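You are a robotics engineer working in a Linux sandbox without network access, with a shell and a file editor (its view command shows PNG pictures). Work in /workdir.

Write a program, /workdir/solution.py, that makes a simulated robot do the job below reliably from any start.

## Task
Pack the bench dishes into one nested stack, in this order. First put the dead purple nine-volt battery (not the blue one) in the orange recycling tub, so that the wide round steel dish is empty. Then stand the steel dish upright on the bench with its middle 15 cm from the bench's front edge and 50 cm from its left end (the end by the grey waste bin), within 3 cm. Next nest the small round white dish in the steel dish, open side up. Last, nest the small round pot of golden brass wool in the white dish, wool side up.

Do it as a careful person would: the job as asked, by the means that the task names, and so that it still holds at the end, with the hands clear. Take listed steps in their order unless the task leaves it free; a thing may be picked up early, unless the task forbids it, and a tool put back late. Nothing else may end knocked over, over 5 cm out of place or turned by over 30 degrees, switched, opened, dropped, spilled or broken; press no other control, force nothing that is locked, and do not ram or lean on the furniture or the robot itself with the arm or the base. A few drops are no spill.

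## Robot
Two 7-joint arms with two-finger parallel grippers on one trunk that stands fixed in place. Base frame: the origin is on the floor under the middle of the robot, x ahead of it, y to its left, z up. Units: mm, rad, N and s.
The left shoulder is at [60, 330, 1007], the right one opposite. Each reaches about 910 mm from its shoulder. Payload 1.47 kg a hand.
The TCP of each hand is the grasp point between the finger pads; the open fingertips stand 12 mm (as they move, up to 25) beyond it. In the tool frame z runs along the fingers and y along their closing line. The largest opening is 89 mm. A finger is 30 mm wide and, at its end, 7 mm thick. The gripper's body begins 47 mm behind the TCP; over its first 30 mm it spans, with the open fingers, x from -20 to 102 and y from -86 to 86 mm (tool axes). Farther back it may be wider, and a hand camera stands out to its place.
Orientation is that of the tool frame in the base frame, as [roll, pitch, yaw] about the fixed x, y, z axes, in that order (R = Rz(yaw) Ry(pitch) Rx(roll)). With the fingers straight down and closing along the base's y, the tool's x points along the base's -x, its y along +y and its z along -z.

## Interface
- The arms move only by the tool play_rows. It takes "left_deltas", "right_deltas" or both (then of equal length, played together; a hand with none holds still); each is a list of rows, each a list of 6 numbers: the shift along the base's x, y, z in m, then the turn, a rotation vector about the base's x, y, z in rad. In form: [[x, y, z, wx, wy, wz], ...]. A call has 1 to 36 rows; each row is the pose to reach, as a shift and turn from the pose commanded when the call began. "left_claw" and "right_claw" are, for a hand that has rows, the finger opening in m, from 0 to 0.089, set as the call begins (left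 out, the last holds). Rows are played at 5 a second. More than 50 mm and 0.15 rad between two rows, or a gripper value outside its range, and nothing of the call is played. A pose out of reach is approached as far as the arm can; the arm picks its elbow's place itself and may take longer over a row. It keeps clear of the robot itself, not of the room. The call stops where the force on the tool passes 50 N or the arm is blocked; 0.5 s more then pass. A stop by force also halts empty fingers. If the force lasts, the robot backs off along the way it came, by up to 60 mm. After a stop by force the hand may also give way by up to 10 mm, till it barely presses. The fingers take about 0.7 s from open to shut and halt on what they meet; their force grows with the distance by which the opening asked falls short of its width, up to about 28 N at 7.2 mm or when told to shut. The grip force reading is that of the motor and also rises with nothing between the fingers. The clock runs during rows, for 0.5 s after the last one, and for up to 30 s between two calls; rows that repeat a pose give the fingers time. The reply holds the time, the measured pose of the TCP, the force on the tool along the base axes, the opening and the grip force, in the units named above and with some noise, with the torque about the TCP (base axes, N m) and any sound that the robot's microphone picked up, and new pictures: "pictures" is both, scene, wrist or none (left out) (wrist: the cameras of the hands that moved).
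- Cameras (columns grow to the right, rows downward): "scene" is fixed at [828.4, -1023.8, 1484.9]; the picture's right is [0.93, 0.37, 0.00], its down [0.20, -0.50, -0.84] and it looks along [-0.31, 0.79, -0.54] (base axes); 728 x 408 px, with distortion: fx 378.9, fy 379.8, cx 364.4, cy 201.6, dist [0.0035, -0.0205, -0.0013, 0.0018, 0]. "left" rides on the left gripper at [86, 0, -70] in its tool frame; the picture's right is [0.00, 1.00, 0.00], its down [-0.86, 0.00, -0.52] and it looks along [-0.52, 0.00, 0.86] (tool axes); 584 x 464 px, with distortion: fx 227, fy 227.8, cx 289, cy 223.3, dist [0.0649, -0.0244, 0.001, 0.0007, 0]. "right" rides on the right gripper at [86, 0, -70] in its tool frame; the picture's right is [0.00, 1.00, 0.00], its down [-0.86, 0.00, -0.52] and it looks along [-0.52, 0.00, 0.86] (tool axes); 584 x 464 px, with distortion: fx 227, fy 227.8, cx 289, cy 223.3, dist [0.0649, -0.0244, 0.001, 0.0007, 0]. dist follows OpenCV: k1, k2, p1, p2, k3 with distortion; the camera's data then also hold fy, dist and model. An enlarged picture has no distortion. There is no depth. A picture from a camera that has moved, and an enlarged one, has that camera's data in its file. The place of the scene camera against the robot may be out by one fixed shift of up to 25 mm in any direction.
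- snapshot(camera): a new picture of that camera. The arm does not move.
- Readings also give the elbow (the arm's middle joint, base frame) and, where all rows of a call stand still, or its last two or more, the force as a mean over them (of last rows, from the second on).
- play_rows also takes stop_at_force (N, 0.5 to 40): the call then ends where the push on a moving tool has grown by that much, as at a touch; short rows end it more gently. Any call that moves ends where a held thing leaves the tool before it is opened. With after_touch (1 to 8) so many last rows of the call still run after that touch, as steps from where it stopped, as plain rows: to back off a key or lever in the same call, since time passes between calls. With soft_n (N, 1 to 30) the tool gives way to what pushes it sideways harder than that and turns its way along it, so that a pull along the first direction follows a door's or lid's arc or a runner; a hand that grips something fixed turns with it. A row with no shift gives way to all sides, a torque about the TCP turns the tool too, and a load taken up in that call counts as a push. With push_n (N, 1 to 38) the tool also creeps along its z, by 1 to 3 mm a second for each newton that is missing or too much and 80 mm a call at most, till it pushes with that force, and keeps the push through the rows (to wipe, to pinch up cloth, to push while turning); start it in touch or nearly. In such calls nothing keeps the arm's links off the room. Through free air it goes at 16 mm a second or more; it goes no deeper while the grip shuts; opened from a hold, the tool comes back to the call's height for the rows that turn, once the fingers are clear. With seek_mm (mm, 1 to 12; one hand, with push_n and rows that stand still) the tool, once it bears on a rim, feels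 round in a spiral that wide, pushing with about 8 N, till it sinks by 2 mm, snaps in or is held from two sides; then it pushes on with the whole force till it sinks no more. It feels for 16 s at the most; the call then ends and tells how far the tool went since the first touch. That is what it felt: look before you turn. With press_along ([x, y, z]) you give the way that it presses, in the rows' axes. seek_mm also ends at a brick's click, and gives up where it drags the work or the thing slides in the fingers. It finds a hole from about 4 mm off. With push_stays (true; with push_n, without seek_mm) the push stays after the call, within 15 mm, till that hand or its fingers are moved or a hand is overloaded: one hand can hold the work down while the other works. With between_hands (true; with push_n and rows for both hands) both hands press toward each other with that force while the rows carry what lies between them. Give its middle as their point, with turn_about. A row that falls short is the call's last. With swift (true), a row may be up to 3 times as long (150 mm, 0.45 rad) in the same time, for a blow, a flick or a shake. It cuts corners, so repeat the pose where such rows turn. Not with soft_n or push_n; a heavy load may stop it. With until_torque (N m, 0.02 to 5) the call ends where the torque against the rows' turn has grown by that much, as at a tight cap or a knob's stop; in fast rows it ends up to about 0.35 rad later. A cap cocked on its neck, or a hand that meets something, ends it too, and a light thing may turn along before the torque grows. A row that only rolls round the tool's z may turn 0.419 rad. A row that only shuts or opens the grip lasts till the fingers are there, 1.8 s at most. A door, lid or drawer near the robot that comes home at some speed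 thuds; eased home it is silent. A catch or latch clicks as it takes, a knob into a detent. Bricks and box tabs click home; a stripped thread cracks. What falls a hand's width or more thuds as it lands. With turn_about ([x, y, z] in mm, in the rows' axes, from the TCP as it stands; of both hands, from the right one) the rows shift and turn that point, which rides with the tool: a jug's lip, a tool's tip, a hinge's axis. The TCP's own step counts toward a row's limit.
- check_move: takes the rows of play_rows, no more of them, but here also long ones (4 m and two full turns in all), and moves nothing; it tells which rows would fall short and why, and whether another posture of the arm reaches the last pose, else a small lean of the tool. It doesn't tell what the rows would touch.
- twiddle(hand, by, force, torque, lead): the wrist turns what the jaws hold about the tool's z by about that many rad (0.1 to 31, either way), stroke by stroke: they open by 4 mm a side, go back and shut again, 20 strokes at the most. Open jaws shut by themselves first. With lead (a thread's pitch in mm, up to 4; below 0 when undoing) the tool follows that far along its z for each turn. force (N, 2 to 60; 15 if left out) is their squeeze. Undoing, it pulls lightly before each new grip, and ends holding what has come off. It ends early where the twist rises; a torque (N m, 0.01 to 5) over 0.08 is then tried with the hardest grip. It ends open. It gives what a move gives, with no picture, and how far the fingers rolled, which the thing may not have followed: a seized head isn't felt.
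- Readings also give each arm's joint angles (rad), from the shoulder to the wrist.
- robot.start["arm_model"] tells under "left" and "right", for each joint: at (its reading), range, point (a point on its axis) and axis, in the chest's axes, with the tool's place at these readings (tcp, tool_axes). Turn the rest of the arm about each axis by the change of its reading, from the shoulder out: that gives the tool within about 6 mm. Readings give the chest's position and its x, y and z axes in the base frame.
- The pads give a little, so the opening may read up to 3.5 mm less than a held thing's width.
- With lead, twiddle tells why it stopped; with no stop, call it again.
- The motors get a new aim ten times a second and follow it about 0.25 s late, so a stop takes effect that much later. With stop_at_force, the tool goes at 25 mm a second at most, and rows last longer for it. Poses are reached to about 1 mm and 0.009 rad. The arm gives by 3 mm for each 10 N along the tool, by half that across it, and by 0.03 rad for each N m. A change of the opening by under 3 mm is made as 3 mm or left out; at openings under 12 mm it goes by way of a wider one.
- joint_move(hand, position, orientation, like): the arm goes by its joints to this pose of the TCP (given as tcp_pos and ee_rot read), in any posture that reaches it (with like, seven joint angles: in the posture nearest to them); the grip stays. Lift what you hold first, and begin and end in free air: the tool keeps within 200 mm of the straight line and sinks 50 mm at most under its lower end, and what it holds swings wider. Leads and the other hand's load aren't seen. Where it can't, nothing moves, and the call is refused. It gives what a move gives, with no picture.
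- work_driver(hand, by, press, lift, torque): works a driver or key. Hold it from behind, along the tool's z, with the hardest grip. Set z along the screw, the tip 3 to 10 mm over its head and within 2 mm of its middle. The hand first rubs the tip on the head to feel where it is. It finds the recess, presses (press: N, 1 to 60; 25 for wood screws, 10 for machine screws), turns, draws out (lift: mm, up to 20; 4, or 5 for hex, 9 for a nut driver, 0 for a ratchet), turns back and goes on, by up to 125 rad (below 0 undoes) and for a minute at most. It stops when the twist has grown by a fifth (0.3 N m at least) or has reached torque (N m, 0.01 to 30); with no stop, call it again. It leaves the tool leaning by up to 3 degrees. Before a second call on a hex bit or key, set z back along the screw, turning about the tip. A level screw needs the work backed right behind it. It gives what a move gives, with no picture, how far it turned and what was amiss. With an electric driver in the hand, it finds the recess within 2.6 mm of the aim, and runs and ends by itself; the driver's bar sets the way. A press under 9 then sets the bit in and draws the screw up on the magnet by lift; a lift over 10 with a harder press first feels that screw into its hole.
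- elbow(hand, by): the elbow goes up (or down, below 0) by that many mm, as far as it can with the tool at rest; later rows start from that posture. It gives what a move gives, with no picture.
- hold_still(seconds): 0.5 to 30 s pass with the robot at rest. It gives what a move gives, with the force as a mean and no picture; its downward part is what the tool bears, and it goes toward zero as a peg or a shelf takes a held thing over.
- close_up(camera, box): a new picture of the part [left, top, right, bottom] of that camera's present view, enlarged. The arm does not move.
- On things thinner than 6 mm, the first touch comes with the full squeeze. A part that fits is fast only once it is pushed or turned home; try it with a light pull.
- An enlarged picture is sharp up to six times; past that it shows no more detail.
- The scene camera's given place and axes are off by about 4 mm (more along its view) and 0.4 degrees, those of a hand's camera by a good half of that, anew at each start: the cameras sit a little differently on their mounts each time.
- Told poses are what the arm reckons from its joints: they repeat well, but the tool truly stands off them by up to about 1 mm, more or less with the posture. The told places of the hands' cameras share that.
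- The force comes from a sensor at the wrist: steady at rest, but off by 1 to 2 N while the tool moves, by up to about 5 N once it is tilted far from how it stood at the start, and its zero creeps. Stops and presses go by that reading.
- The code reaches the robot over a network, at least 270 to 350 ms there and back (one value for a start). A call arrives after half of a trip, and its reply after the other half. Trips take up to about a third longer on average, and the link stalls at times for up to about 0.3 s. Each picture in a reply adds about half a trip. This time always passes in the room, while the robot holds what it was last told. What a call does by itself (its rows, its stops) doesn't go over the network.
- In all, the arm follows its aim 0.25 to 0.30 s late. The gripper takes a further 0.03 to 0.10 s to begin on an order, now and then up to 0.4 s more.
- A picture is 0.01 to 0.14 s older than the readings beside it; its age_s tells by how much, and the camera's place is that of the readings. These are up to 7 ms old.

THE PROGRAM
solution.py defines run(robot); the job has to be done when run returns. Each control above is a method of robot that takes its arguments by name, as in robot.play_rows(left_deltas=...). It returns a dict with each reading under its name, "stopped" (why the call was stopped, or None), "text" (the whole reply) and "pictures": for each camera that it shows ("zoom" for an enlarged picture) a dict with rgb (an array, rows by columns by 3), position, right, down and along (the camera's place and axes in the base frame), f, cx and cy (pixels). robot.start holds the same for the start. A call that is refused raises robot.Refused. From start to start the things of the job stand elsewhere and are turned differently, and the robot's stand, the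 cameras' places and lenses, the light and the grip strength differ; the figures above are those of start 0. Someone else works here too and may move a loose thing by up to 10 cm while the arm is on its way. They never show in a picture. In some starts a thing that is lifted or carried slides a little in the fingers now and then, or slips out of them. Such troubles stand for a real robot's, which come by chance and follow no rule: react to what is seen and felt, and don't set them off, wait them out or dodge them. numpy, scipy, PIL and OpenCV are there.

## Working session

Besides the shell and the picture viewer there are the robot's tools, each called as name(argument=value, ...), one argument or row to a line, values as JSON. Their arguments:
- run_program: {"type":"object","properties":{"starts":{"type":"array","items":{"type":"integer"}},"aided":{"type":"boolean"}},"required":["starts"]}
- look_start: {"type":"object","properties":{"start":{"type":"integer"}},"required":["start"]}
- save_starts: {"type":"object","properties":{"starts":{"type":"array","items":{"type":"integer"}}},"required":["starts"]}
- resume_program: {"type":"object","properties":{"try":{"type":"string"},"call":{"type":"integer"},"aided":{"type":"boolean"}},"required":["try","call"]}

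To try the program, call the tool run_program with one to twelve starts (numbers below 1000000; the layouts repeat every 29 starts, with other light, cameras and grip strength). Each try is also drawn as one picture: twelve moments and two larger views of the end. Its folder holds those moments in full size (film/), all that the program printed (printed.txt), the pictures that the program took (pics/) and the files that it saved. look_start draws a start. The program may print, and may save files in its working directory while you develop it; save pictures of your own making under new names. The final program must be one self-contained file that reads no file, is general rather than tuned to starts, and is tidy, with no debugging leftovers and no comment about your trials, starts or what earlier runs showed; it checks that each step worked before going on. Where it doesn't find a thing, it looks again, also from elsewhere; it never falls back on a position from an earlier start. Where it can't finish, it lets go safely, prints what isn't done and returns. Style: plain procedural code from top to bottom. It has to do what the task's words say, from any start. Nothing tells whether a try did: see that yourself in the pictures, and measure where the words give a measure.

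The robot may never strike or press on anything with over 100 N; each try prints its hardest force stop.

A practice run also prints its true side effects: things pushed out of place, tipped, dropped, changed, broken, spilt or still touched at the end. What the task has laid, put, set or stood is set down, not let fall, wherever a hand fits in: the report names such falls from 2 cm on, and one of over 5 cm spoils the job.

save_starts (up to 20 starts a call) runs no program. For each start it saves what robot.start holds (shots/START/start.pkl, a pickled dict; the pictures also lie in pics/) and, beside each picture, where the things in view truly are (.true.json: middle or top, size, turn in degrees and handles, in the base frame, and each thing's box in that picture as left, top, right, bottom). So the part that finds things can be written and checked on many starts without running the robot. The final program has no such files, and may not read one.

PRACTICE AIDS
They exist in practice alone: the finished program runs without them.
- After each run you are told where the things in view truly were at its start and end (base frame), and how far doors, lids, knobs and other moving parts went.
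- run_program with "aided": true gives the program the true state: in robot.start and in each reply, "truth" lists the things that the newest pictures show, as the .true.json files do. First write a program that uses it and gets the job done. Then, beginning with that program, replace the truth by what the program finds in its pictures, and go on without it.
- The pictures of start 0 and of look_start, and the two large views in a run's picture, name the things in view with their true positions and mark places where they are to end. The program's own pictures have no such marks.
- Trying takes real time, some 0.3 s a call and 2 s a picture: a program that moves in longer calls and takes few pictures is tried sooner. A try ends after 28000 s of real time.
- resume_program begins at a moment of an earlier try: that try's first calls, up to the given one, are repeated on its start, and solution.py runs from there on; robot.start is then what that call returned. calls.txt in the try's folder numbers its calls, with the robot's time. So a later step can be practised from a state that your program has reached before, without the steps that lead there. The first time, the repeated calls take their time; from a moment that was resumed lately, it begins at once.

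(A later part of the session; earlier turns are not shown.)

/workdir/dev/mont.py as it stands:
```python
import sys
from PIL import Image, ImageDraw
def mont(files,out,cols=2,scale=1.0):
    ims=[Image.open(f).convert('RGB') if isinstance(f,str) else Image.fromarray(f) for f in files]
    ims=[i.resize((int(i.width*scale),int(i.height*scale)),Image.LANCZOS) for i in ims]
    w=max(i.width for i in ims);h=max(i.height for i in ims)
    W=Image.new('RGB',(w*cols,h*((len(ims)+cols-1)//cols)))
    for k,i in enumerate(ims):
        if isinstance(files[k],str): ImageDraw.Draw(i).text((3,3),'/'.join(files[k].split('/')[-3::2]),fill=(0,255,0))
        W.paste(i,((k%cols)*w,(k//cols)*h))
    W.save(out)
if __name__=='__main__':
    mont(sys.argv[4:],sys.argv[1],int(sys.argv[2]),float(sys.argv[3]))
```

View /tmp/a.png

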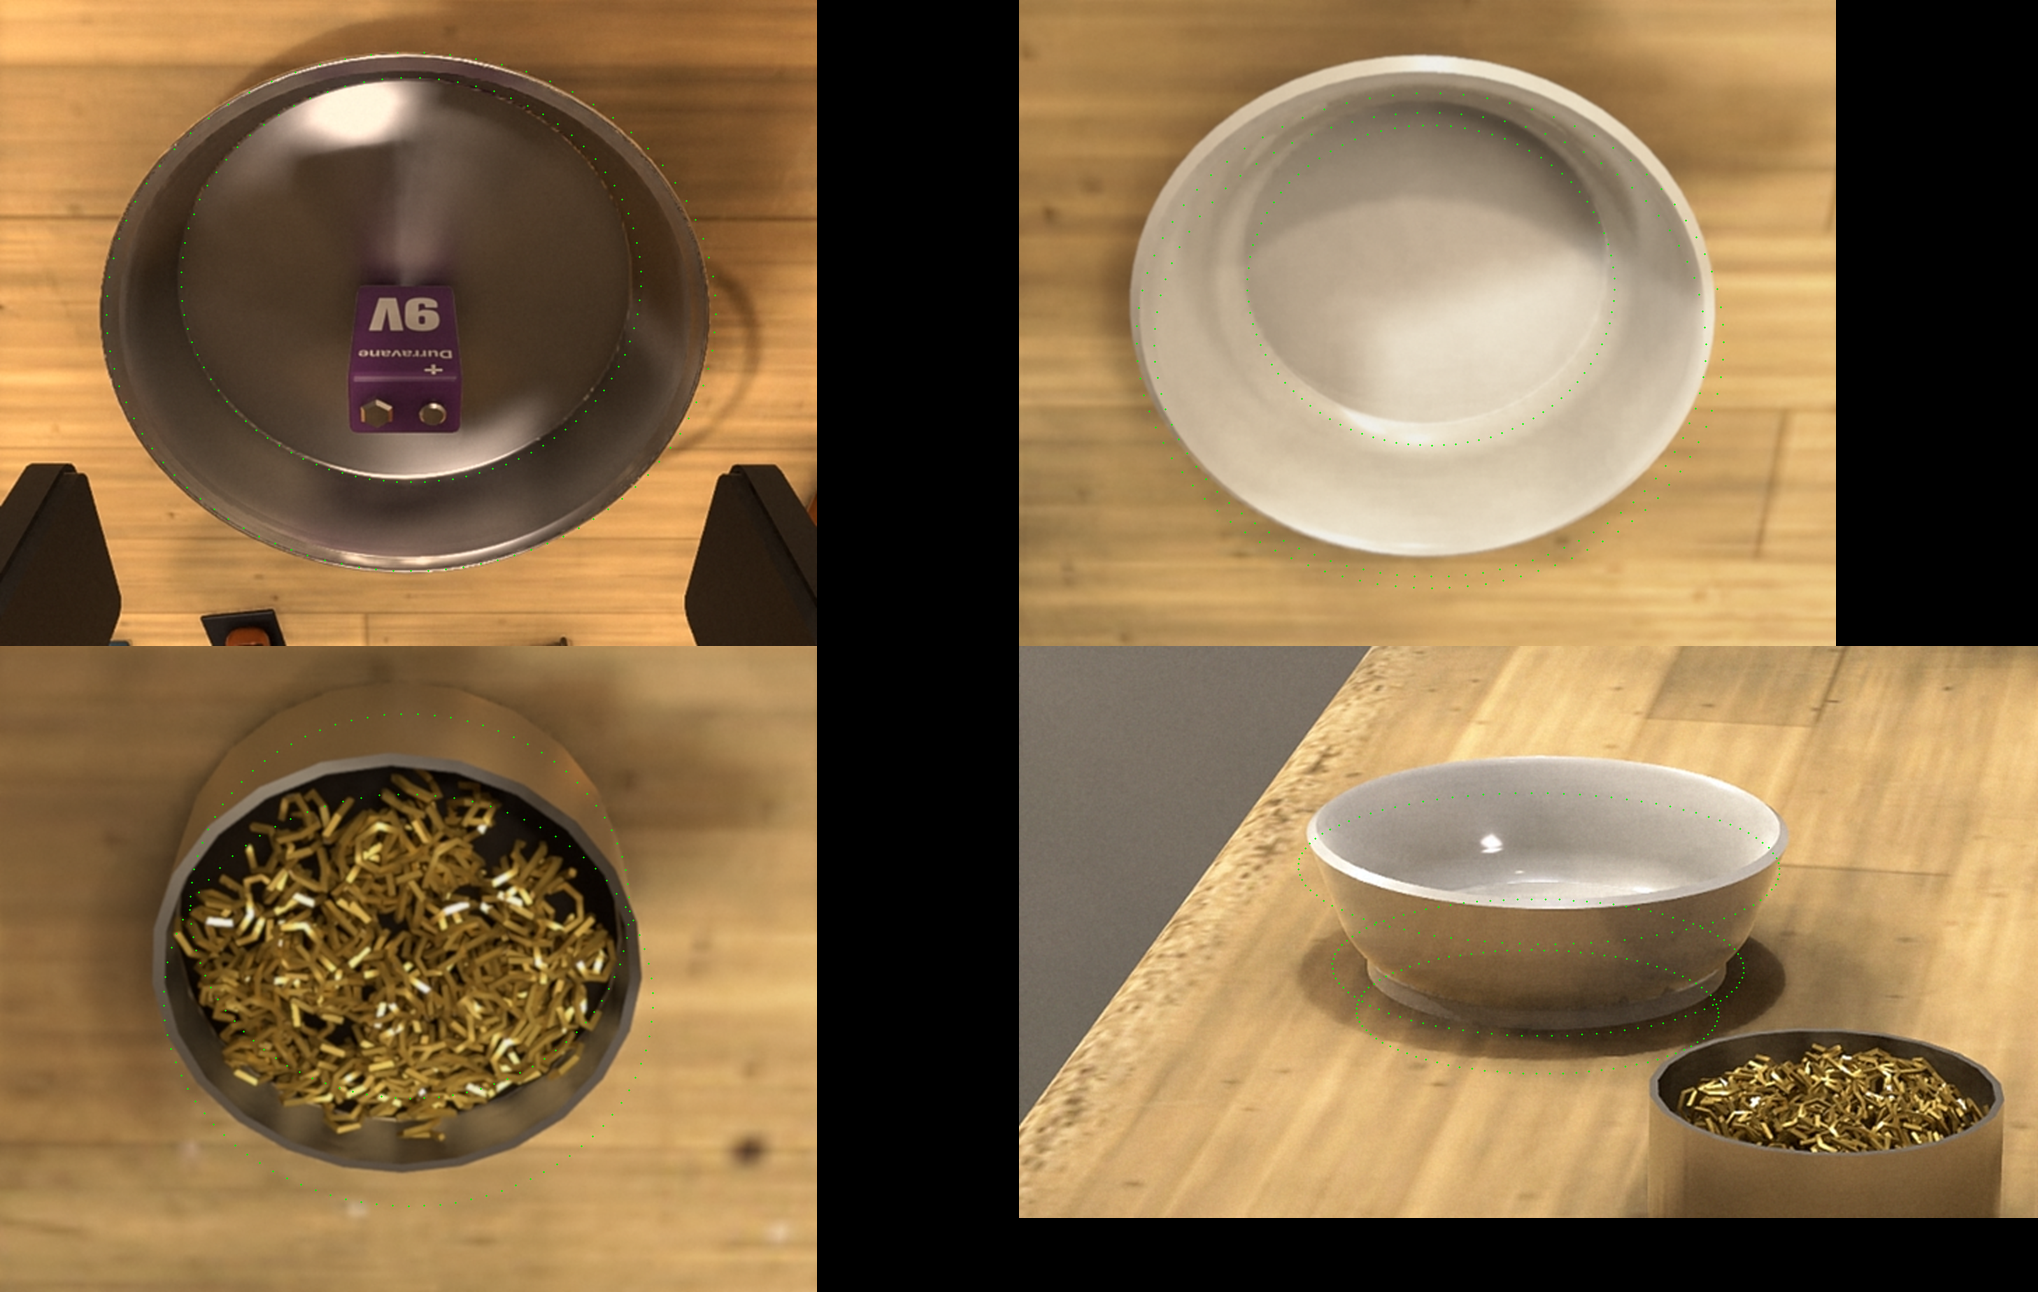

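```bash
cd /workdir; cat > dev/motion0.py <<'E'
import numpy as np, cv2
from scipy.spatial.transform import Rotation as Rot
S={}
SH={'left':np.array([60.,330,1007]),'right':np.array([60.,-330,1007])}
def note(r):
    S.update({k:v for k,v in r.items() if k!='pictures'}); return r
def unit(a): return np.array([np.cos(a),np.sin(a)])
def wrap(a): return (a+np.pi)%(2*np.pi)-np.pi
def orient(heading,lean=(0,0)):
    return Rot.from_rotvec([lean[1],-lean[0],0])*Rot.from_euler('xz',[np.pi,heading])
def split(R):
    z=R.apply([0,0,1.]); n=np.hypot(*z[:2]); lean=z[:2]/max(n,1e-9)*np.arctan2(n,-z[2])
    x=(Rot.from_rotvec([lean[1],-lean[0],0]).inv()*R).apply([1.,0,0])
    return np.arctan2(x[1],x[0]),lean
def pose(h): return np.array(S[h+'_tcp_pos'],float), Rot.from_euler('xyz',S[h+'_ee_rot'])
def az(h,p): return np.arctan2(p[1]-SH[h][1],p[0]-SH[h][0])
def stretch(h,p,R):
    z=R.apply([0,0,1.]); v=np.asarray(p)-247*z-SH[h]; a=v@z
    return np.hypot(a,np.linalg.norm(v-a*z)-76)
def tip(w): return 55*np.sqrt(1-((w/2-9)/55)**2)-30
def move(robot,h,p,R=None,claw=None,step=40.,hold=1,**kw):
    p0,R0=pose(h); p=np.array(p,float); R=R0 if R is None else R
    h0,l0=split(R0); h1,l1=split(R)
    j7=S[h+'_joint angles'][6]*(1 if h=='left' else -1)
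    h0=az(h,p0)+j7+wrap(h0-az(h,p0)-j7); h1=az(h,p)+wrap(h1-az(h,p))
    n=int(max(1,np.ceil(np.linalg.norm(p-p0)/step),np.ceil((abs(h1-h0)+np.linalg.norm(l1-l0))/0.14)))
    rows=[]
    for t in np.arange(1,n+1)/n:
        rows.append([float(v) for v in np.r_[(p-p0)*t/1000,(orient(h0+(h1-h0)*t,l0+(l1-l0)*t)*R0.inv()).as_rotvec()]])
    rows+=[rows[-1]]*hold
    a={h+'_deltas':rows}
    if claw is not None: a[h+'_claw']=claw/1000
    r=note(robot.play_rows(**a,**kw))
    print(h,'to',np.round(p,1),'d',round(stretch(h,p,R)),'at',r[h+'_tcp_pos'],'Rerr',round((pose(h)[1]*R.inv()).magnitude(),3),'F',r[h+'_force'],'T',r[h+'_torque'],'w',r[h+'_width'],r[h+'_grasp_force'],'j',r[h+'_joint angles'],r['stopped'],'t',r['clock'])
    if 'truth' in r and r['truth']:
        for t in r['truth']:
            if t['name'] in ('parts dish','oil dish','brass wool pot','battery recycling tub') or (t['name']=='nine volt battery' and (t['name'] not in T or np.linalg.norm(np.array(t['centre'])-BLUE[0])>10)):
                if t!=T.get(t['name']): print('      ',t['name'],t['centre'],t['yaw'],t['tilt'],t['foot_top_z'])
                T[t['name']]=t
    return r
def grip(robot,h,w,n=4,**kw):
    r=note(robot.play_rows(**{h+'_deltas':[[0]*6]*n,h+'_claw':w/1000},**kw))
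    print(h,'grip',w,'at',r[h+'_tcp_pos'],'F',r[h+'_force'],'T',r[h+'_torque'],'w',r[h+'_width'],r[h+'_grasp_force'],r['stopped'],'t',r['clock'])
    return r
T={}; BLUE=[None]
E
cat dev/motion0.py > solution.py; cat >> solution.py <<'E'
def C(n): return np.array(T[n]['centre'])
def run(robot):
    note(robot.start)
    for t in robot.start['truth']: T.setdefault(t['name'],t)
    BLUE[0]=C('parts dish')+[170,-125,3]
    goal=C('parts dish')[:2]+[0,-190]
    for h,y in (('left',330),('right',-330)):
        r=move(robot,h,[560,y,1180],orient(0,(.45,0)),pictures='wrist')
    print(r['text'])
    print(robot.check_move(right_deltas=[[0.1,0,0,0,0,0],[0.4,0,0,0,0,0]]))
    # battery
    h='left'; b=C('nine volt battery'); tub=C('battery recycling tub')
    R=orient(0,(.3,0)); z=R.apply([0,0,1.])
    g=np.r_[b[:2],959-22]-z*tip(26)
    move(robot,h,g+[0,0,60],R,claw=55,pictures='wrist')
    move(robot,h,g,R,stop_at_force=5,pictures='wrist')
    grip(robot,h,0,pictures='wrist')
    move(robot,h,g+[0,0,62],R,step=15,pictures='wrist')
    a=az(h,tub); R2=orient(a,.3*unit(a)); z2=R2.apply([0,0,1.])
    g2=np.r_[tub[:2],959-22]-z2*tip(26)
    move(robot,h,g2+[0,0,62],R2,step=20,pictures='both')
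    r=move(robot,h,g2+[0,0,-20],R2,step=4,stop_at_force=3,pictures='both'); print(r['text'])
    grip(robot,h,34,pictures='wrist')
    move(robot,h,g2+[0,0,70],R2,step=15,pictures='wrist')
    # steel
    s=C('parts dish'); phi=np.pi+az(h,(s[:2]+goal)/2); u=unit(phi)
    sl=0.26
    R=orient(phi+np.pi/2,-u*sl); z=R.apply([0,0,1.])
    off=np.r_[u*71.5,941]+z*(20-24.5)
    move(robot,h,np.r_[s[:2],0]+off-z*70,R,claw=34,pictures='wrist')
    move(robot,h,np.r_[s[:2],0]+off,R,stop_at_force=5,pictures='wrist')
    grip(robot,h,0,pictures='both')
    move(robot,h,np.r_[s[:2],18]+off,R,step=6,pictures='both')
    move(robot,h,np.r_[goal,18]+off,R,step=20,pictures='both')
    move(robot,h,np.r_[goal,-8]+off,R,step=3,stop_at_force=3,pictures='both')
    grip(robot,h,24,pictures='both')
    move(robot,h,pose(h)[0]-z*70,R,step=15,pictures='wrist')
    move(robot,h,[500,330,1150],orient(0,(.4,0)),pictures='wrist')
    # white
    h='right'; w=C('oil dish'); s=C('parts dish'); phi=np.pi+az(h,(s[:2]+w[:2])/2); u=unit(phi)
    sl=0.3
    R=orient(phi+np.pi/2,-u*sl); z=R.apply([0,0,1.])
    off=np.r_[u*48.5,932]+z*(16-24.5)
    move(robot,h,np.r_[w[:2],0]+off-z*70,R,claw=30,pictures='wrist')
    move(robot,h,np.r_[w[:2],0]+off,R,stop_at_force=5,pictures='wrist')
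    grip(robot,h,0,pictures='both')
    move(robot,h,np.r_[w[:2],54]+off,R,step=10,pictures='both')
    move(robot,h,np.r_[s[:2],54]+off,R,step=20,pictures='both')
    move(robot,h,np.r_[s[:2],5]+off,R,step=3,stop_at_force=3,pictures='both')
    grip(robot,h,14,pictures='both')
    move(robot,h,pose(h)[0]-z*70,R,step=15,pictures='wrist')
    # pot
    p=C('brass wool pot'); w=C('oil dish')
    a=az(h,p); R=orient(a,.15*unit(a)); z=R.apply([0,0,1.])
    move(robot,h,np.r_[p[:2],926-10]-z*tip(64)+[0,0,70],R,claw=89,pictures='wrist')
    move(robot,h,np.r_[p[:2],926-10]-z*tip(64),R,stop_at_force=5,pictures='wrist')
    grip(robot,h,0,pictures='both')
    move(robot,h,np.r_[p[:2],926-10+58]-z*tip(64),R,step=10,pictures='both')
    a=az(h,w); R=orient(a,.15*unit(a)); z=R.apply([0,0,1.])
    move(robot,h,np.r_[w[:2],926-10+58]-z*tip(64),R,step=20,pictures='both')
    move(robot,h,np.r_[w[:2],926-10+10]-z*tip(64),R,step=3,stop_at_force=3,pictures='both')
    grip(robot,h,69,pictures='both')
    move(robot,h,pose(h)[0]+[0,0,60],R,step=10,pictures='both')
E
```

```text
(no output)
```

run_program(
  starts=[0],
  aided=true,
)

```text
start 0: the program ran to its end; ended at 120 s after 36 calls; force stops 0; side effects: battery tub was pushed out of place; picture: runs/004_start0/film.png
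truly, at the start (base frame, mm): nine volt battery middle [590.0, 160.0, 938.0], turned -90.0 degrees; battery recycling tub middle [566.0, 334.0, 930.0], turned -176.0 degrees; parts dish middle [590.0, 160.0, 921.0], turned -90.0 degrees; bare bench front top [590.0, -120.0, 900.0], turned -90.0 degrees; oil dish middle [540.0, -210.0, 916.0], turned 145.0 degrees; brass wool pot middle [662.0, -193.0, 913.0], turned -161.0 degrees
truly, at the end (base frame, mm): nine volt battery middle [601.0, 215.0, 940.0], turned -102.0 degrees; battery recycling tub middle [487.0, 88.0, 930.0], turned 62.0 degrees; parts dish middle [592.0, 164.0, 921.0], turned -86.0 degrees; bare bench front top [590.0, -120.0, 900.0], turned -90.0 degrees; oil dish middle [588.0, 155.0, 930.0], turned 140.0 degrees; brass wool pot middle [664.0, -197.0, 913.0], turned -158.0 degrees; grimy bridge cover middle [775.0, 200.0, 908.0], turned -78.0 degrees; spare pickup middle [780.0, 100.0, 908.0], turned -82.0 degrees; nine volt battery middle [760.0, 35.0, 924.0], turned -90.0 degrees; grimy knob middle [850.0, 170.0, 910.0], turned -90.0 degrees; red probe lead middle [803.0, -56.0, 903.0]; cleaner start button middle [953.0, 95.0, 932.0], slid to -0.0 (shut 0.0, open 3.0); black probe lead middle [805.0, -152.0, 903.0]; red test probe middle [946.0, -25.0, 905.0], turned -90.0 degrees; ultrasonic cleaner lid middle [1023.0, 150.0, 1030.0], turned to -0.0 degrees (shut 0.0, open 98.0); ultrasonic cleaner middle [1019.0, 150.0, 962.0], turned -90.0 degrees
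truly, parts that move: cleaner start button slides from 0 (shut) to 3 (open) mm: -0 at the start, -0 to -0 on the way, -0 at the end; meter dial turns from 0 (shut) to 100 (open) degrees: 0 at the start, 0 to 0 on the way, 0 at the end; ultrasonic cleaner lid turns from 0 (shut) to 98 (open) degrees: -0 at the start, -0 to -0 on the way, -0 at the end
was asked; the commanded pose now lies on the row's line, as far along as the tool got t 87.2
       nine volt battery [602.0, 219.0, 941.0] -99.0 19 [914.0, 969.0]
       oil dish [589.0, 159.0, 936.0] 144.0 6 [914.0, 958.0]
right grip 14 at [547.4, 135.5, 965.4] F [0.0, 0.1, -0.1] T [-0.03, 0.06, -0.01] w 14.0 0.3 None t 89.5
right to [ 529.7  124.8 1032.3] d 563 at [529.8, 125.8, 1032.3] Rerr 0.008 F [0.1, 0.1, 0.3] T [-0.02, 0.05, 0.0] w 14.0 0.2 j [0.6, 0.4, 0.244, 1.435, -0.192, 1.035, 1.906] None t 91.9
       nine volt battery [601.0, 219.0, 941.0] -99.0 19 [914.0, 969.0]
       parts dish [592.0, 164.0, 921.0] -86.0 0 [900.0, 942.0]
       oil dish [590.0, 159.0, 930.0] 144.0 0 [914.0, 946.0]
right to [ 659.1 -193.7 1005.7] d 553 at [658.9, -194.9, 1005.6] Rerr 0.004 F [0.1, 0.3, 0.0] T [-0.03, 0.02, -0.03] w 88.8 0.0 j [0.035, 0.363, 0.23, 1.51, -0.094, 1.126, 0.058] None t 95.6
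right to [ 659.1 -193.7  935.7] d 528 at [659.2, -192.7, 935.6] Rerr 0.003 F [-0.2, 0.2, 0.3] T [-0.04, -0.01, -0.01] w 88.8 0.1 j [0.038, 0.407, 0.222, 1.648, -0.11, 0.944, 0.072] None t 99.6
right grip 0 at [659.3, -192.7, 936.5] F [0.3, 0.2, 0.4] T [-0.04, 0.06, -0.02] w 63.6 27.5 None t 101.9
right to [ 659.1 -193.7  993.7] d 548 at [658.6, -193.9, 984.3] Rerr 0.006 F [-0.2, 0.3, 0.2] T [-0.04, -0.01, -0.02] w 0.0 22.5 j [0.042, 0.37, 0.223, 1.56, -0.101, 1.068, 0.065] stopped in row 6 (right hand): the held thing left the tool; the commanded pose is now the measured one t 104.3
       brass wool pot [664.0, -197.0, 913.0] -158.0 0 [900.0, 926.0]
right to [587.8 157.  993.7] d 645 at [588.0, 157.3, 994.0] Rerr 0.002 F [0.1, 0.5, 0.3] T [-0.07, 0.02, -0.01] w 0.0 22.2 j [0.639, 0.951, 0.333, 0.599, -0.284, 1.47, 0.079] None t 109.4
right to [587.8 157.  945.7] d 630 at [587.6, 156.6, 947.0] Rerr 0.003 F [0.1, 0.1, 3.2] T [0.01, 0.07, 0.0] w 0.0 21.9 j [0.585, 0.878, 0.342, 0.874, -0.281, 1.276, 0.106] None t 114.2
       nine volt battery [601.0, 220.0, 941.0] -99.0 19 [914.0, 969.0]
       oil dish [590.0, 159.0, 930.0] 144.0 0 [914.0, 945.0]
right grip 69 at [587.9, 156.4, 945.4] F [-0.1, 0.0, -1.1] T [-0.02, 0.02, -0.02] w 69.2 0.1 None t 116.8
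right to [ 587.9  156.4 1005.4] d 648 at [587.6, 157.2, 1005.4] Rerr 0.002 F [-0.2, 0.2, 0.1] T [-0.02, -0.02, -0.02] w 69.2 0.1 j [0.682, 1.044, 0.319, 0.389, -0.29, 1.578, 0.058] None t 119.5
       nine volt battery [601.0, 215.0, 940.0] -102.0 10 [914.0, 966.0]
       oil dish [588.0, 155.0, 930.0] 140.0 0 [914.0, 946.0]
```

```bash
cd /workdir; cut -c1-420 runs/004_start0/printed.txt | head -120
```

```text
left to [ 560.  330. 1180.] d 486 at [560.4, 329.7, 1179.8] Rerr 0.005 F [0.0, 0.1, -0.1] T [-0.01, 0.0, -0.01] w 88.8 0.0 j [-0.119, -0.248, 0.099, 1.854, 0.04, 1.084, -0.03] None t 6.2
right to [ 560. -330. 1180.] d 486 at [560.1, -329.8, 1180.2] Rerr 0.001 F [0.0, 0.0, -0.3] T [-0.01, -0.01, 0.01] w 88.8 0.1 j [0.332, -0.258, -0.279, 1.85, -0.103, 1.093, 0.073] None t 12.6
clock: 12.6
left_tcp_pos: [560.3, 330.0, 1179.9]
left_ee_rot: [3.138, -0.452, 0.0]
left_force: [0.3, 0.4, -0.1]
left_torque: [-0.04, 0.04, -0.03]
left_width: 88.8
left_grasp_force: 0.2
left_joint angles: [-0.12, -0.25, 0.099, 1.855, 0.04, 1.084, -0.03]
left_elbow: [39.0, 322.2, 1304.1]
right_tcp_pos: [560.1, -329.8, 1180.2]
right_ee_rot: [-3.142, -0.449, 0.0]
right_force: [0.0, 0.0, -0.3]
right_torque: [-0.01, -0.01, 0.01]
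right_width: 88.8
right_grasp_force: 0.1
right_joint angles: [0.332, -0.258, -0.279, 1.85, -0.103, 1.093, 0.073]
right_elbow: [40.1, -352.0, 1302.9]
right joints allow a turn about the tool's z of: [3.142, -3.665]
chest position: [-0.0, -0.1, 1007.0]
chest axes: [[1.0, 0.0, 0.0], [0.0, 1.0, 0.0], [0.0, 0.0, 1.0]]
{'stopped': None, 'text': 'right hand would fall short: row 2 (row 2: the arm is stretched; short by 186.0 mm and 0.0 rad; no clear posture reaches the last pose from here)', 'right hand would fall short': 'row 2 (row 2: the arm is stretched; short by 186.0 mm and 0.0 rad; no clear posture reaches the last pose from here)', 'truth': [{'name': 'nine volt battery', 'centre': [590.0, 160.0, 938.0], 'size': [26.0, 18.0, 
left to [ 582.7  160.  1020.7] d 467 at [582.1, 160.4, 1020.6] Rerr 0.008 F [0.1, 0.1, -0.2] T [-0.02, 0.0, 0.0] w 54.8 0.1 j [0.012, 0.035, 0.342, 1.937, -0.155, 0.899, 0.436] None t 16.3
left to [582.7 160.  960.7] d 441 at [582.8, 160.5, 961.0] Rerr 0.004 F [0.0, 0.3, 0.3] T [-0.04, 0.02, -0.02] w 54.8 0.0 j [0.016, 0.089, 0.335, 2.053, -0.19, 0.728, 0.464] None t 19.9
left grip 0 at [583.1, 159.5, 961.1] F [0.0, 0.3, 0.4] T [0.0, 0.03, 0.0] w 26.4 28.2 None t 23.0
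left to [ 582.7  160.  1022.7] d 468 at [582.9, 160.0, 1020.0] Rerr 0.008 F [0.5, 0.0, 0.1] T [0.01, 0.06, 0.0] w 0.0 21.2 j [0.016, 0.038, 0.335, 1.936, -0.138, 0.894, 0.426] stopped in row 5 (left hand): the held thing left the tool; the commanded pose is now the measured one t 25.0
       nine volt battery [589.0, 159.0, 938.0] -90.0 0 [914.0, 962.0]
left to [ 558.7  333.9 1022.7] d 421 at [558.6, 334.0, 1022.7] Rerr 0.007 F [0.2, -0.2, 0.2] T [0.02, 0.03, 0.0] w 0.0 20.9 j [-0.136, -0.147, 0.122, 2.133, 0.023, 0.86, -0.012] None t 28.1
left to [558.7 333.9 940.7] d 383 at [558.9, 334.0, 940.8] Rerr 0.008 F [0.1, 0.0, 0.1] T [0.01, 0.01, 0.0] w 0.0 21.3 j [-0.131, -0.061, 0.12, 2.292, 0.023, 0.606, -0.023] None t 33.7
clock: 33.7
left_tcp_pos: [558.9, 334.0, 940.8]
left_ee_rot: [3.138, -0.304, 0.003]
left_force: [0.1, 0.0, 0.1]
left_torque: [0.01, 0.01, 0.0]
left_width: 0.0
left_grasp_force: 21.3
left_joint angles: [-0.131, -0.061, 0.12, 2.292, 0.023, 0.606, -0.023]
left_elbow: [95.0, 328.0, 1302.9]
right_tcp_pos: [559.9, -329.7, 1180.2]
right_ee_rot: [3.14, -0.449, 0.002]
right_force: [-0.3, -0.2, 0.2]
right_torque: [0.02, -0.02, 0.02]
right_width: 88.8
right_grasp_force: 0.0
right_joint angles: [0.333, -0.258, -0.278, 1.852, -0.103, 1.093, 0.073]
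right_elbow: [40.1, -352.0, 1302.9]
left joints allow a turn about the tool's z of: [2.967, -2.967]
chest position: [-0.0, -0.1, 1007.0]
chest axes: [[1.0, 0.0, 0.0], [0.0, 1.0, 0.0], [0.0, 0.0, 1.0]]
left grip 34 at [559.9, 333.9, 944.6] F [0.1, -0.4, 5.2] T [-0.03, 0.09, 0.01] w 30.8 0.1 None t 36.2
left to [ 558.7  333.9 1030.7] d 425 at [557.5, 333.8, 1026.5] Rerr 0.006 F [0.0, -0.1, -0.7] T [0.01, 0.0, 0.0] w 30.8 0.0 j [-0.129, -0.152, 0.115, 2.129, 0.021, 0.869, -0.012] None t 38.8
       battery recycling tub [564.0, 336.0, 1011.0] -174.0 1 [981.0, 1042.0]
left to [ 508.9  200.5 1013. ] d 401 at [508.7, 200.8, 1013.1] Rerr 0.002 F [0.0, 0.3, -0.7] T [-0.04, 0.0, -0.01] w 30.8 0.0 j [0.199, -0.222, 0.056, 2.22, 0.084, 0.888, -1.822] None t 43.4
       battery recycling tub [514.0, 196.0, 998.0] 73.0 23 [949.0, 1048.0]
left to [525.  192.5 945.3] d 383 at [515.7, 197.0, 984.2] Rerr 0.002 F [-0.5, -0.2, 1.2] T [0.0, -0.02, 0.0] w 33.5 0.0 j [0.202, -0.169, 0.059, 2.255, 0.084, 0.801, -1.822] stopped in row 2 (left hand): the force on the tool changed by as much as was asked; the commanded pose now lies on the row's line, as far along as the tool got t 46.0
       battery recycling tub [516.0, 190.0, 971.0] 65.0 15 [933.0, 1010.0]
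left grip 0 at [515.6, 197.2, 984.1] F [0.0, 0.1, -0.1] T [-0.02, 0.0, -0.01] w 0.0 22.9 None t 48.4
left to [525.  192.5 963.3] d 391 at [525.4, 192.9, 970.9] Rerr 0.005 F [-5.9, 3.1, 12.0] T [0.06, 0.16, 0.0] w 0.0 21.8 j [0.206, -0.12, 0.063, 2.246, 0.08, 0.757, -1.815] None t 50.6
       nine volt battery [589.0, 159.0, 939.0] -90.0 1 [914.0, 963.0]
       battery recycling tub [517.0, 190.0, 971.0] 64.0 12 [934.0, 1008.0]
       parts dish [590.0, 160.0, 922.0] -90.0 1 [899.0, 945.0]
left to [525.    2.5 963.3] d 467 at [524.9, 2.2, 955.9] Rerr 0.006 F [0.2, 0.2, 0.0] T [-0.02, 0.02, -0.01] w 0.0 22.9 j [0.393, 0.169, 0.246, 1.955, -0.119, 0.768, -1.337] None t 54.0
       nine volt battery [589.0, 122.0, 938.0] -101.0 0 [914.0, 962.0]
       battery recycling tub [525.0, 32.0, 930.0] 60.0 0 [900.0, 960.0]
       parts dish [591.0, 162.0, 921.0] -86.0 0 [900.0, 942.0]
left to [525.    2.5 937.3] d 458 at [525.0, 2.2, 937.6] Rerr 0.009 F [0.6, -0.1, 0.9] T [0.05, 0.08, -0.01] w 0.0 22.4 j [0.393, 0.195, 0.244, 1.974, -0.122, 0.73, -1.325] None t 56.8
       battery recycling tub [525.0, 31.0, 930.0] 60.0 0 [900.0, 960.0]
left grip 24 at [525.6, 1.1, 943.0] F [0.6, -0.6, 7.1] T [0.18, 0.27, 0.01] w 21.2 0.0 None t 59.0
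left to [ 509.5    9.1 1010.6] d 472 at [509.4, 10.2, 1005.1] Rerr 0.003 F [0.3, 0.2, -0.3] T [-0.03, 0.02, -0.01] w 24.0 0.1 j [0.384, 0.068, 0.255, 1.934, -0.079, 0.888, -1.353] None t 61.5
       battery recycling tub [530.0, 26.0, 930.0] 62.0 0 [900.0, 960.0]
left to [ 500.  330. 1150.] d 437 at [499.5, 329.7, 1149.4] Rerr 0.004 F [0.2, -0.3, -0.2] T [0.05, 0.02, 0.02] w 24.0 0.1 j [-0.047, -0.428, 0.035, 2.072, 0.024, 1.1, -0.023] None t 65.9
right to [ 478.7 -247.1 1007. ] d 358 at [478.5, -247.1, 1006.9] Rerr 0.005 F [0.2, 0.2, 0.2] T [-0.02, 0.04, -0.01] w 29.6 0.1 j [0.232, -0.37, -0.075, 2.382, 0.106, 0.852, 1.126] None t 69.2
right to [ 496.4 -236.4  940.1] d 339 at [496.0, -236.2, 940.4] Rerr 0.003 F [-0.2, 0.2, 0.5] T [-0.04, -0.01, -0.01] w 29.6 0.1 j [0.251, -0.222, -0.073, 2.45, 0.159, 0.637, 1.089] None t 73.3
right grip 0 at [497.5, -236.5, 942.8] F [-0.5, 0.3, 3.4] T [0.11, -0.25, 0.0] w 7.6 27.7 None t 75.6
right to [ 496.4 -236.4  994.1] d 366 at [495.8, -236.3, 991.3] Rerr 0.015 F [-0.2, -0.1, -1.1] T [-0.02, 0.02, -0.01] w 6.8 27.8 j [0.234, -0.281, -0.061, 2.344, 0.124, 0.815, 1.129] None t 78.4
       oil dish [536.0, -212.0, 961.0] 144.0 6 [939.0, 984.0]
right to [547.4 135.6 994.1] d 567 at [546.9, 135.3, 994.3] Rerr 0.005 F [-0.1, 0.4, -0.7] T [-0.11, 0.06, -0.04] w 6.8 28.2 j [0.604, 0.482, 0.237, 1.422, -0.223, 0.963, 1.929] None t 83.6
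       nine volt battery [600.0, 212.0, 939.0] -99.0 4 [914.0, 964.0]
       battery recycling tub [487.0, 88.0, 930.0] 62.0 0 [900.0, 960.0]
       parts dish [591.0, 164.0, 921.0] -87.0 0 [900.0, 942.0]
       oil dish [588.0, 159.0, 965.0] 144.0 6 [943.0, 987.0]
right to [547.4 135.6 945.1] d 552 at [548.0, 134.9, 965.5] Rerr 0.008 F [-0.4, -1.9, -0.4] T [-0.03, 0.01, -0.12] w 6.8 28.1 j [0.609, 0.503, 0.225, 1.468, -0.241, 0.902, 1.943] stopped in row 12 (right hand): the force on the tool changed by as much as was asked; the commanded pose now lies on the row's line, as far along as the tool got t 87.2
       nine volt battery [602.0, 219.0, 941.0] -99.0 19 [914.0, 969.0]
       oil dish [589.0, 159.0, 936.0] 144.0 6 [914.0, 958.0]
right grip 14 at [547.4, 135.5, 965.4] F [0.0, 0.1, -0.1] T [-0.03, 0.06, -0.01] w 14.0 0.3 None t 89.5
right to [ 529.7  124.8 1032.3] d 563 at [529.8, 125.8, 1032.3] Rerr 0.008 F [0.1, 0.1, 0.3] T [-0.02, 0.05, 0.0] w 14.0 0.2 j [0.6, 0.4, 0.244, 1.435, -0.192, 1.035, 1.906] None t 91.9
       nine volt battery [601.0, 219.0, 941.0] -99.0 19 [914.0, 969.0]
       parts dish [592.0, 164.0, 921.0] -86.0 0 [900.0, 942.0]
       oil dish [590.0, 159.0, 930.0] 144.0 0 [914.0, 946.0]
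right to [ 659.1 -193.7 1005.7] d 553 at [658.9, -194.9, 1005.6] Rerr 0.004 F [0.1, 0.3, 0.0] T [-0.03, 0.02, -0.03] w 88.8 0.0 j [0.035, 0.363, 0.23, 1.51, -0.094, 1.126, 0.058] None t 95.6
right to [ 659.1 -193.7  935.7] d 528 at [659.2, -192.7, 935.6] Rerr 0.003 F [-0.2, 0.2, 0.3] T [-0.04, -0.01, -0.01] w 88.8 0.1 j [0.038, 0.407, 0.222, 1.648, -0.11, 0.944, 0.072] None t 99.6
right grip 0 at [659.3, -192.7, 936.5] F [0.3, 0.2, 0.4] T [-0.04, 0.06, -0.02] w 63.6 27.5 None t 101.9
right to [ 659.1 -193.7  993.7] d 548 at [658.6, -193.9, 984.3] Rerr 0.006 F [-0.2, 0.3, 0.2] T [-0.04, -0.01, -0.02] w 0.0 22.5 j [0.042, 0.37, 0.223, 1.56, -0.101, 1.068, 0.065] stopped in row 6 (right hand): the held thing left the tool; the commanded pose is now the measured one t 104.3
       brass wool pot [664.0, -197.0, 913.0] -158.0 0 [900.0, 926.0]
right to [587.8 157.  993.7] d 645 at [588.0, 157.3, 994.0] Rerr 0.002 F [0.1, 0.5, 0.3] T [-0.07, 0.02, -0.01] w 0.0 22.2 j [0.639, 0.951, 0.333, 0.599, -0.284, 1.47, 0.079] None t 109.4
right to [587.8 157.  945.7] d 630 at [587.6, 156.6, 947.0] Rerr 0.003 F [0.1, 0.1, 3.2] T [0.01, 0.07, 0.0] w 0.0 21.9 j [0.585, 0.878, 0.342, 0.874, -0.281, 1.276, 0.106] None t 114.2
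       nine volt battery [601.0, 220.0, 941.0] -99.0 19 [914.0, 969.0]
       oil dish [590.0, 159.0, 930.0] 144.0 0 [914.0, 945.0]
right grip 69 at [587.9, 156.4, 945.4] F [-0.1, 0.0, -1.1] T [-0.02, 0.02, -0.02] w 69.2 0.1 None t 116.8
right to [ 587.9  156.4 1005.4] d 648 at [587.6, 157.2, 1005.4] Rerr 0.002 F [-0.2, 0.2, 0.1] T [-0.02, -0.02, -0.02] w 69.2 0.1 j [0.682, 1.044, 0.319, 0.389, -0.29, 1.578, 0.058] None t 119.5
       nine volt battery [601.0, 215.0, 940.0] -102.0 10 [914.0, 966.0]
       oil dish [588.0, 155.0, 930.0] 140.0 0 [914.0, 946.0]
```

View /workdir/runs/004_start0/film.png

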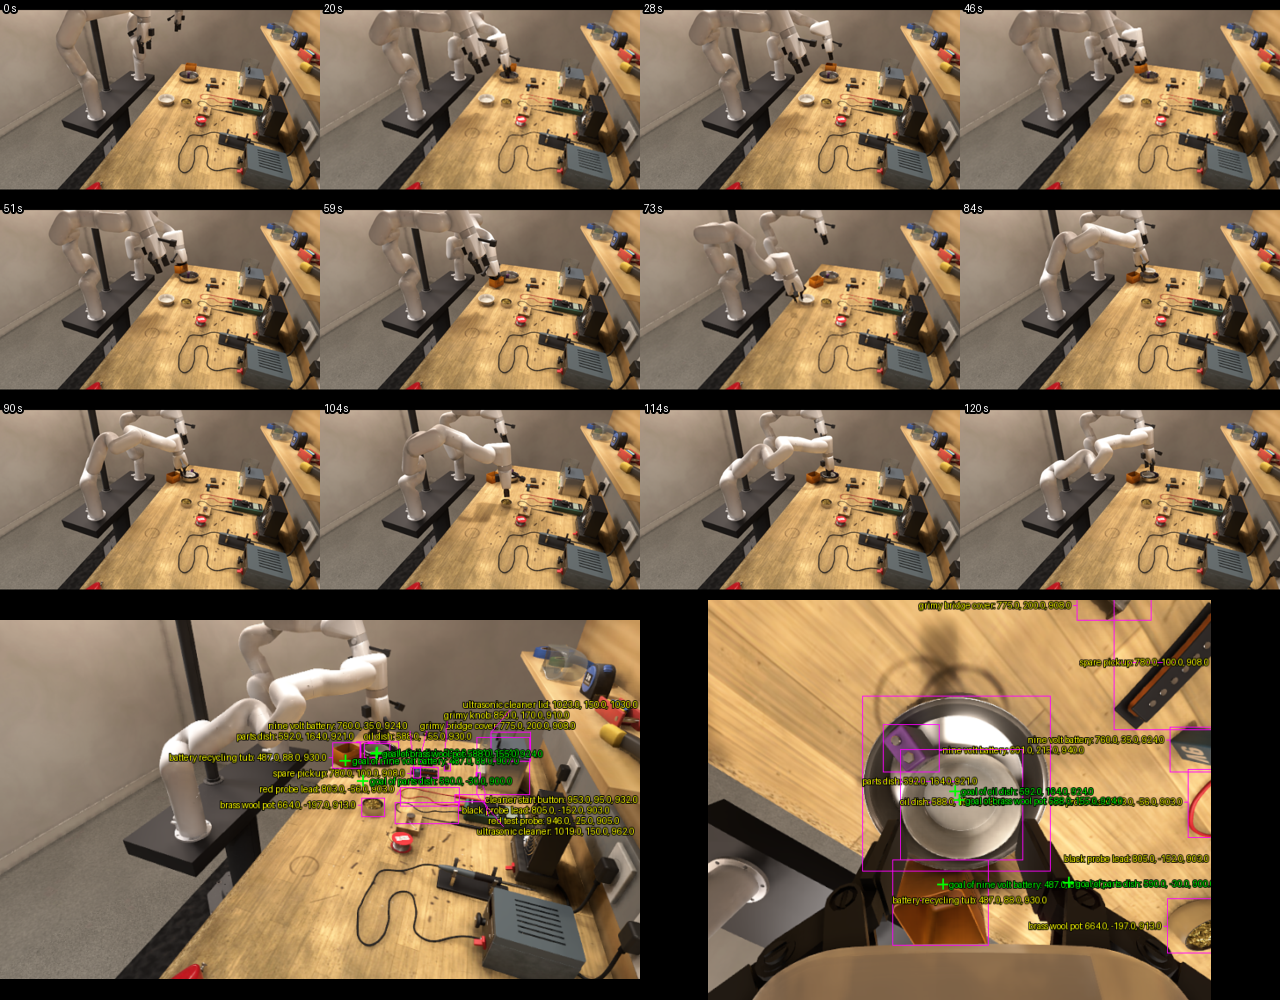

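```bash
cd /workdir; ls runs/004_start0/pics | grep png | tr '\n' ' '; P=runs/004_start0/pics; cat runs/004_start0/calls.txt | head -12
```

```text
000_left.png 000_right.png 000_scene.png 001_left.png 003_right.png 006_left.png 007_left.png 009_left.png 010_left.png 012_left.png 012_scene.png 013_left.png 013_scene.png 014_left.png 015_left.png 017_left.png 018_left.png 020_left.png 020_scene.png 021_left.png 021_scene.png 022_left.png 022_scene.png 023_left.png 023_scene.png 024_left.png 024_scene.png 025_left.png 026_left.png 028_right.png 029_right.png 031_right.png 031_scene.png 032_right.png 032_scene.png 033_right.png 033_scene.png 034_right.png 034_scene.png 035_right.png 035_scene.png 036_right.png 037_right.png 039_right.png 040_right.png 040_scene.png 041_right.png 041_scene.png 042_right.png 042_scene.png 043_right.png 043_scene.png 044_right.png 044_scene.png 045_right.png 045_scene.png 1 6.2 s play_rows
2 12.6 s play_rows
3 13.2 s check_move
4 16.3 s play_rows
5 19.9 s play_rows
6 23.0 s play_rows
7 25.0 s play_rows
8 28.1 s play_rows
9 33.7 s play_rows
10 36.2 s play_rows
11 38.8 s play_rows
12 43.4 s play_rows
```

```bash
cd /workdir; P=runs/004_start0/pics; python3 dev/mont.py /tmp/a.png 3 1 $P/001_left.png $P/003_right.png $P/006_left.png $P/009_left.png $P/013_left.png $P/028_right.png $P/031_right.png $P/032_right.png $P/040_right.png
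```

```text
(no output)
```

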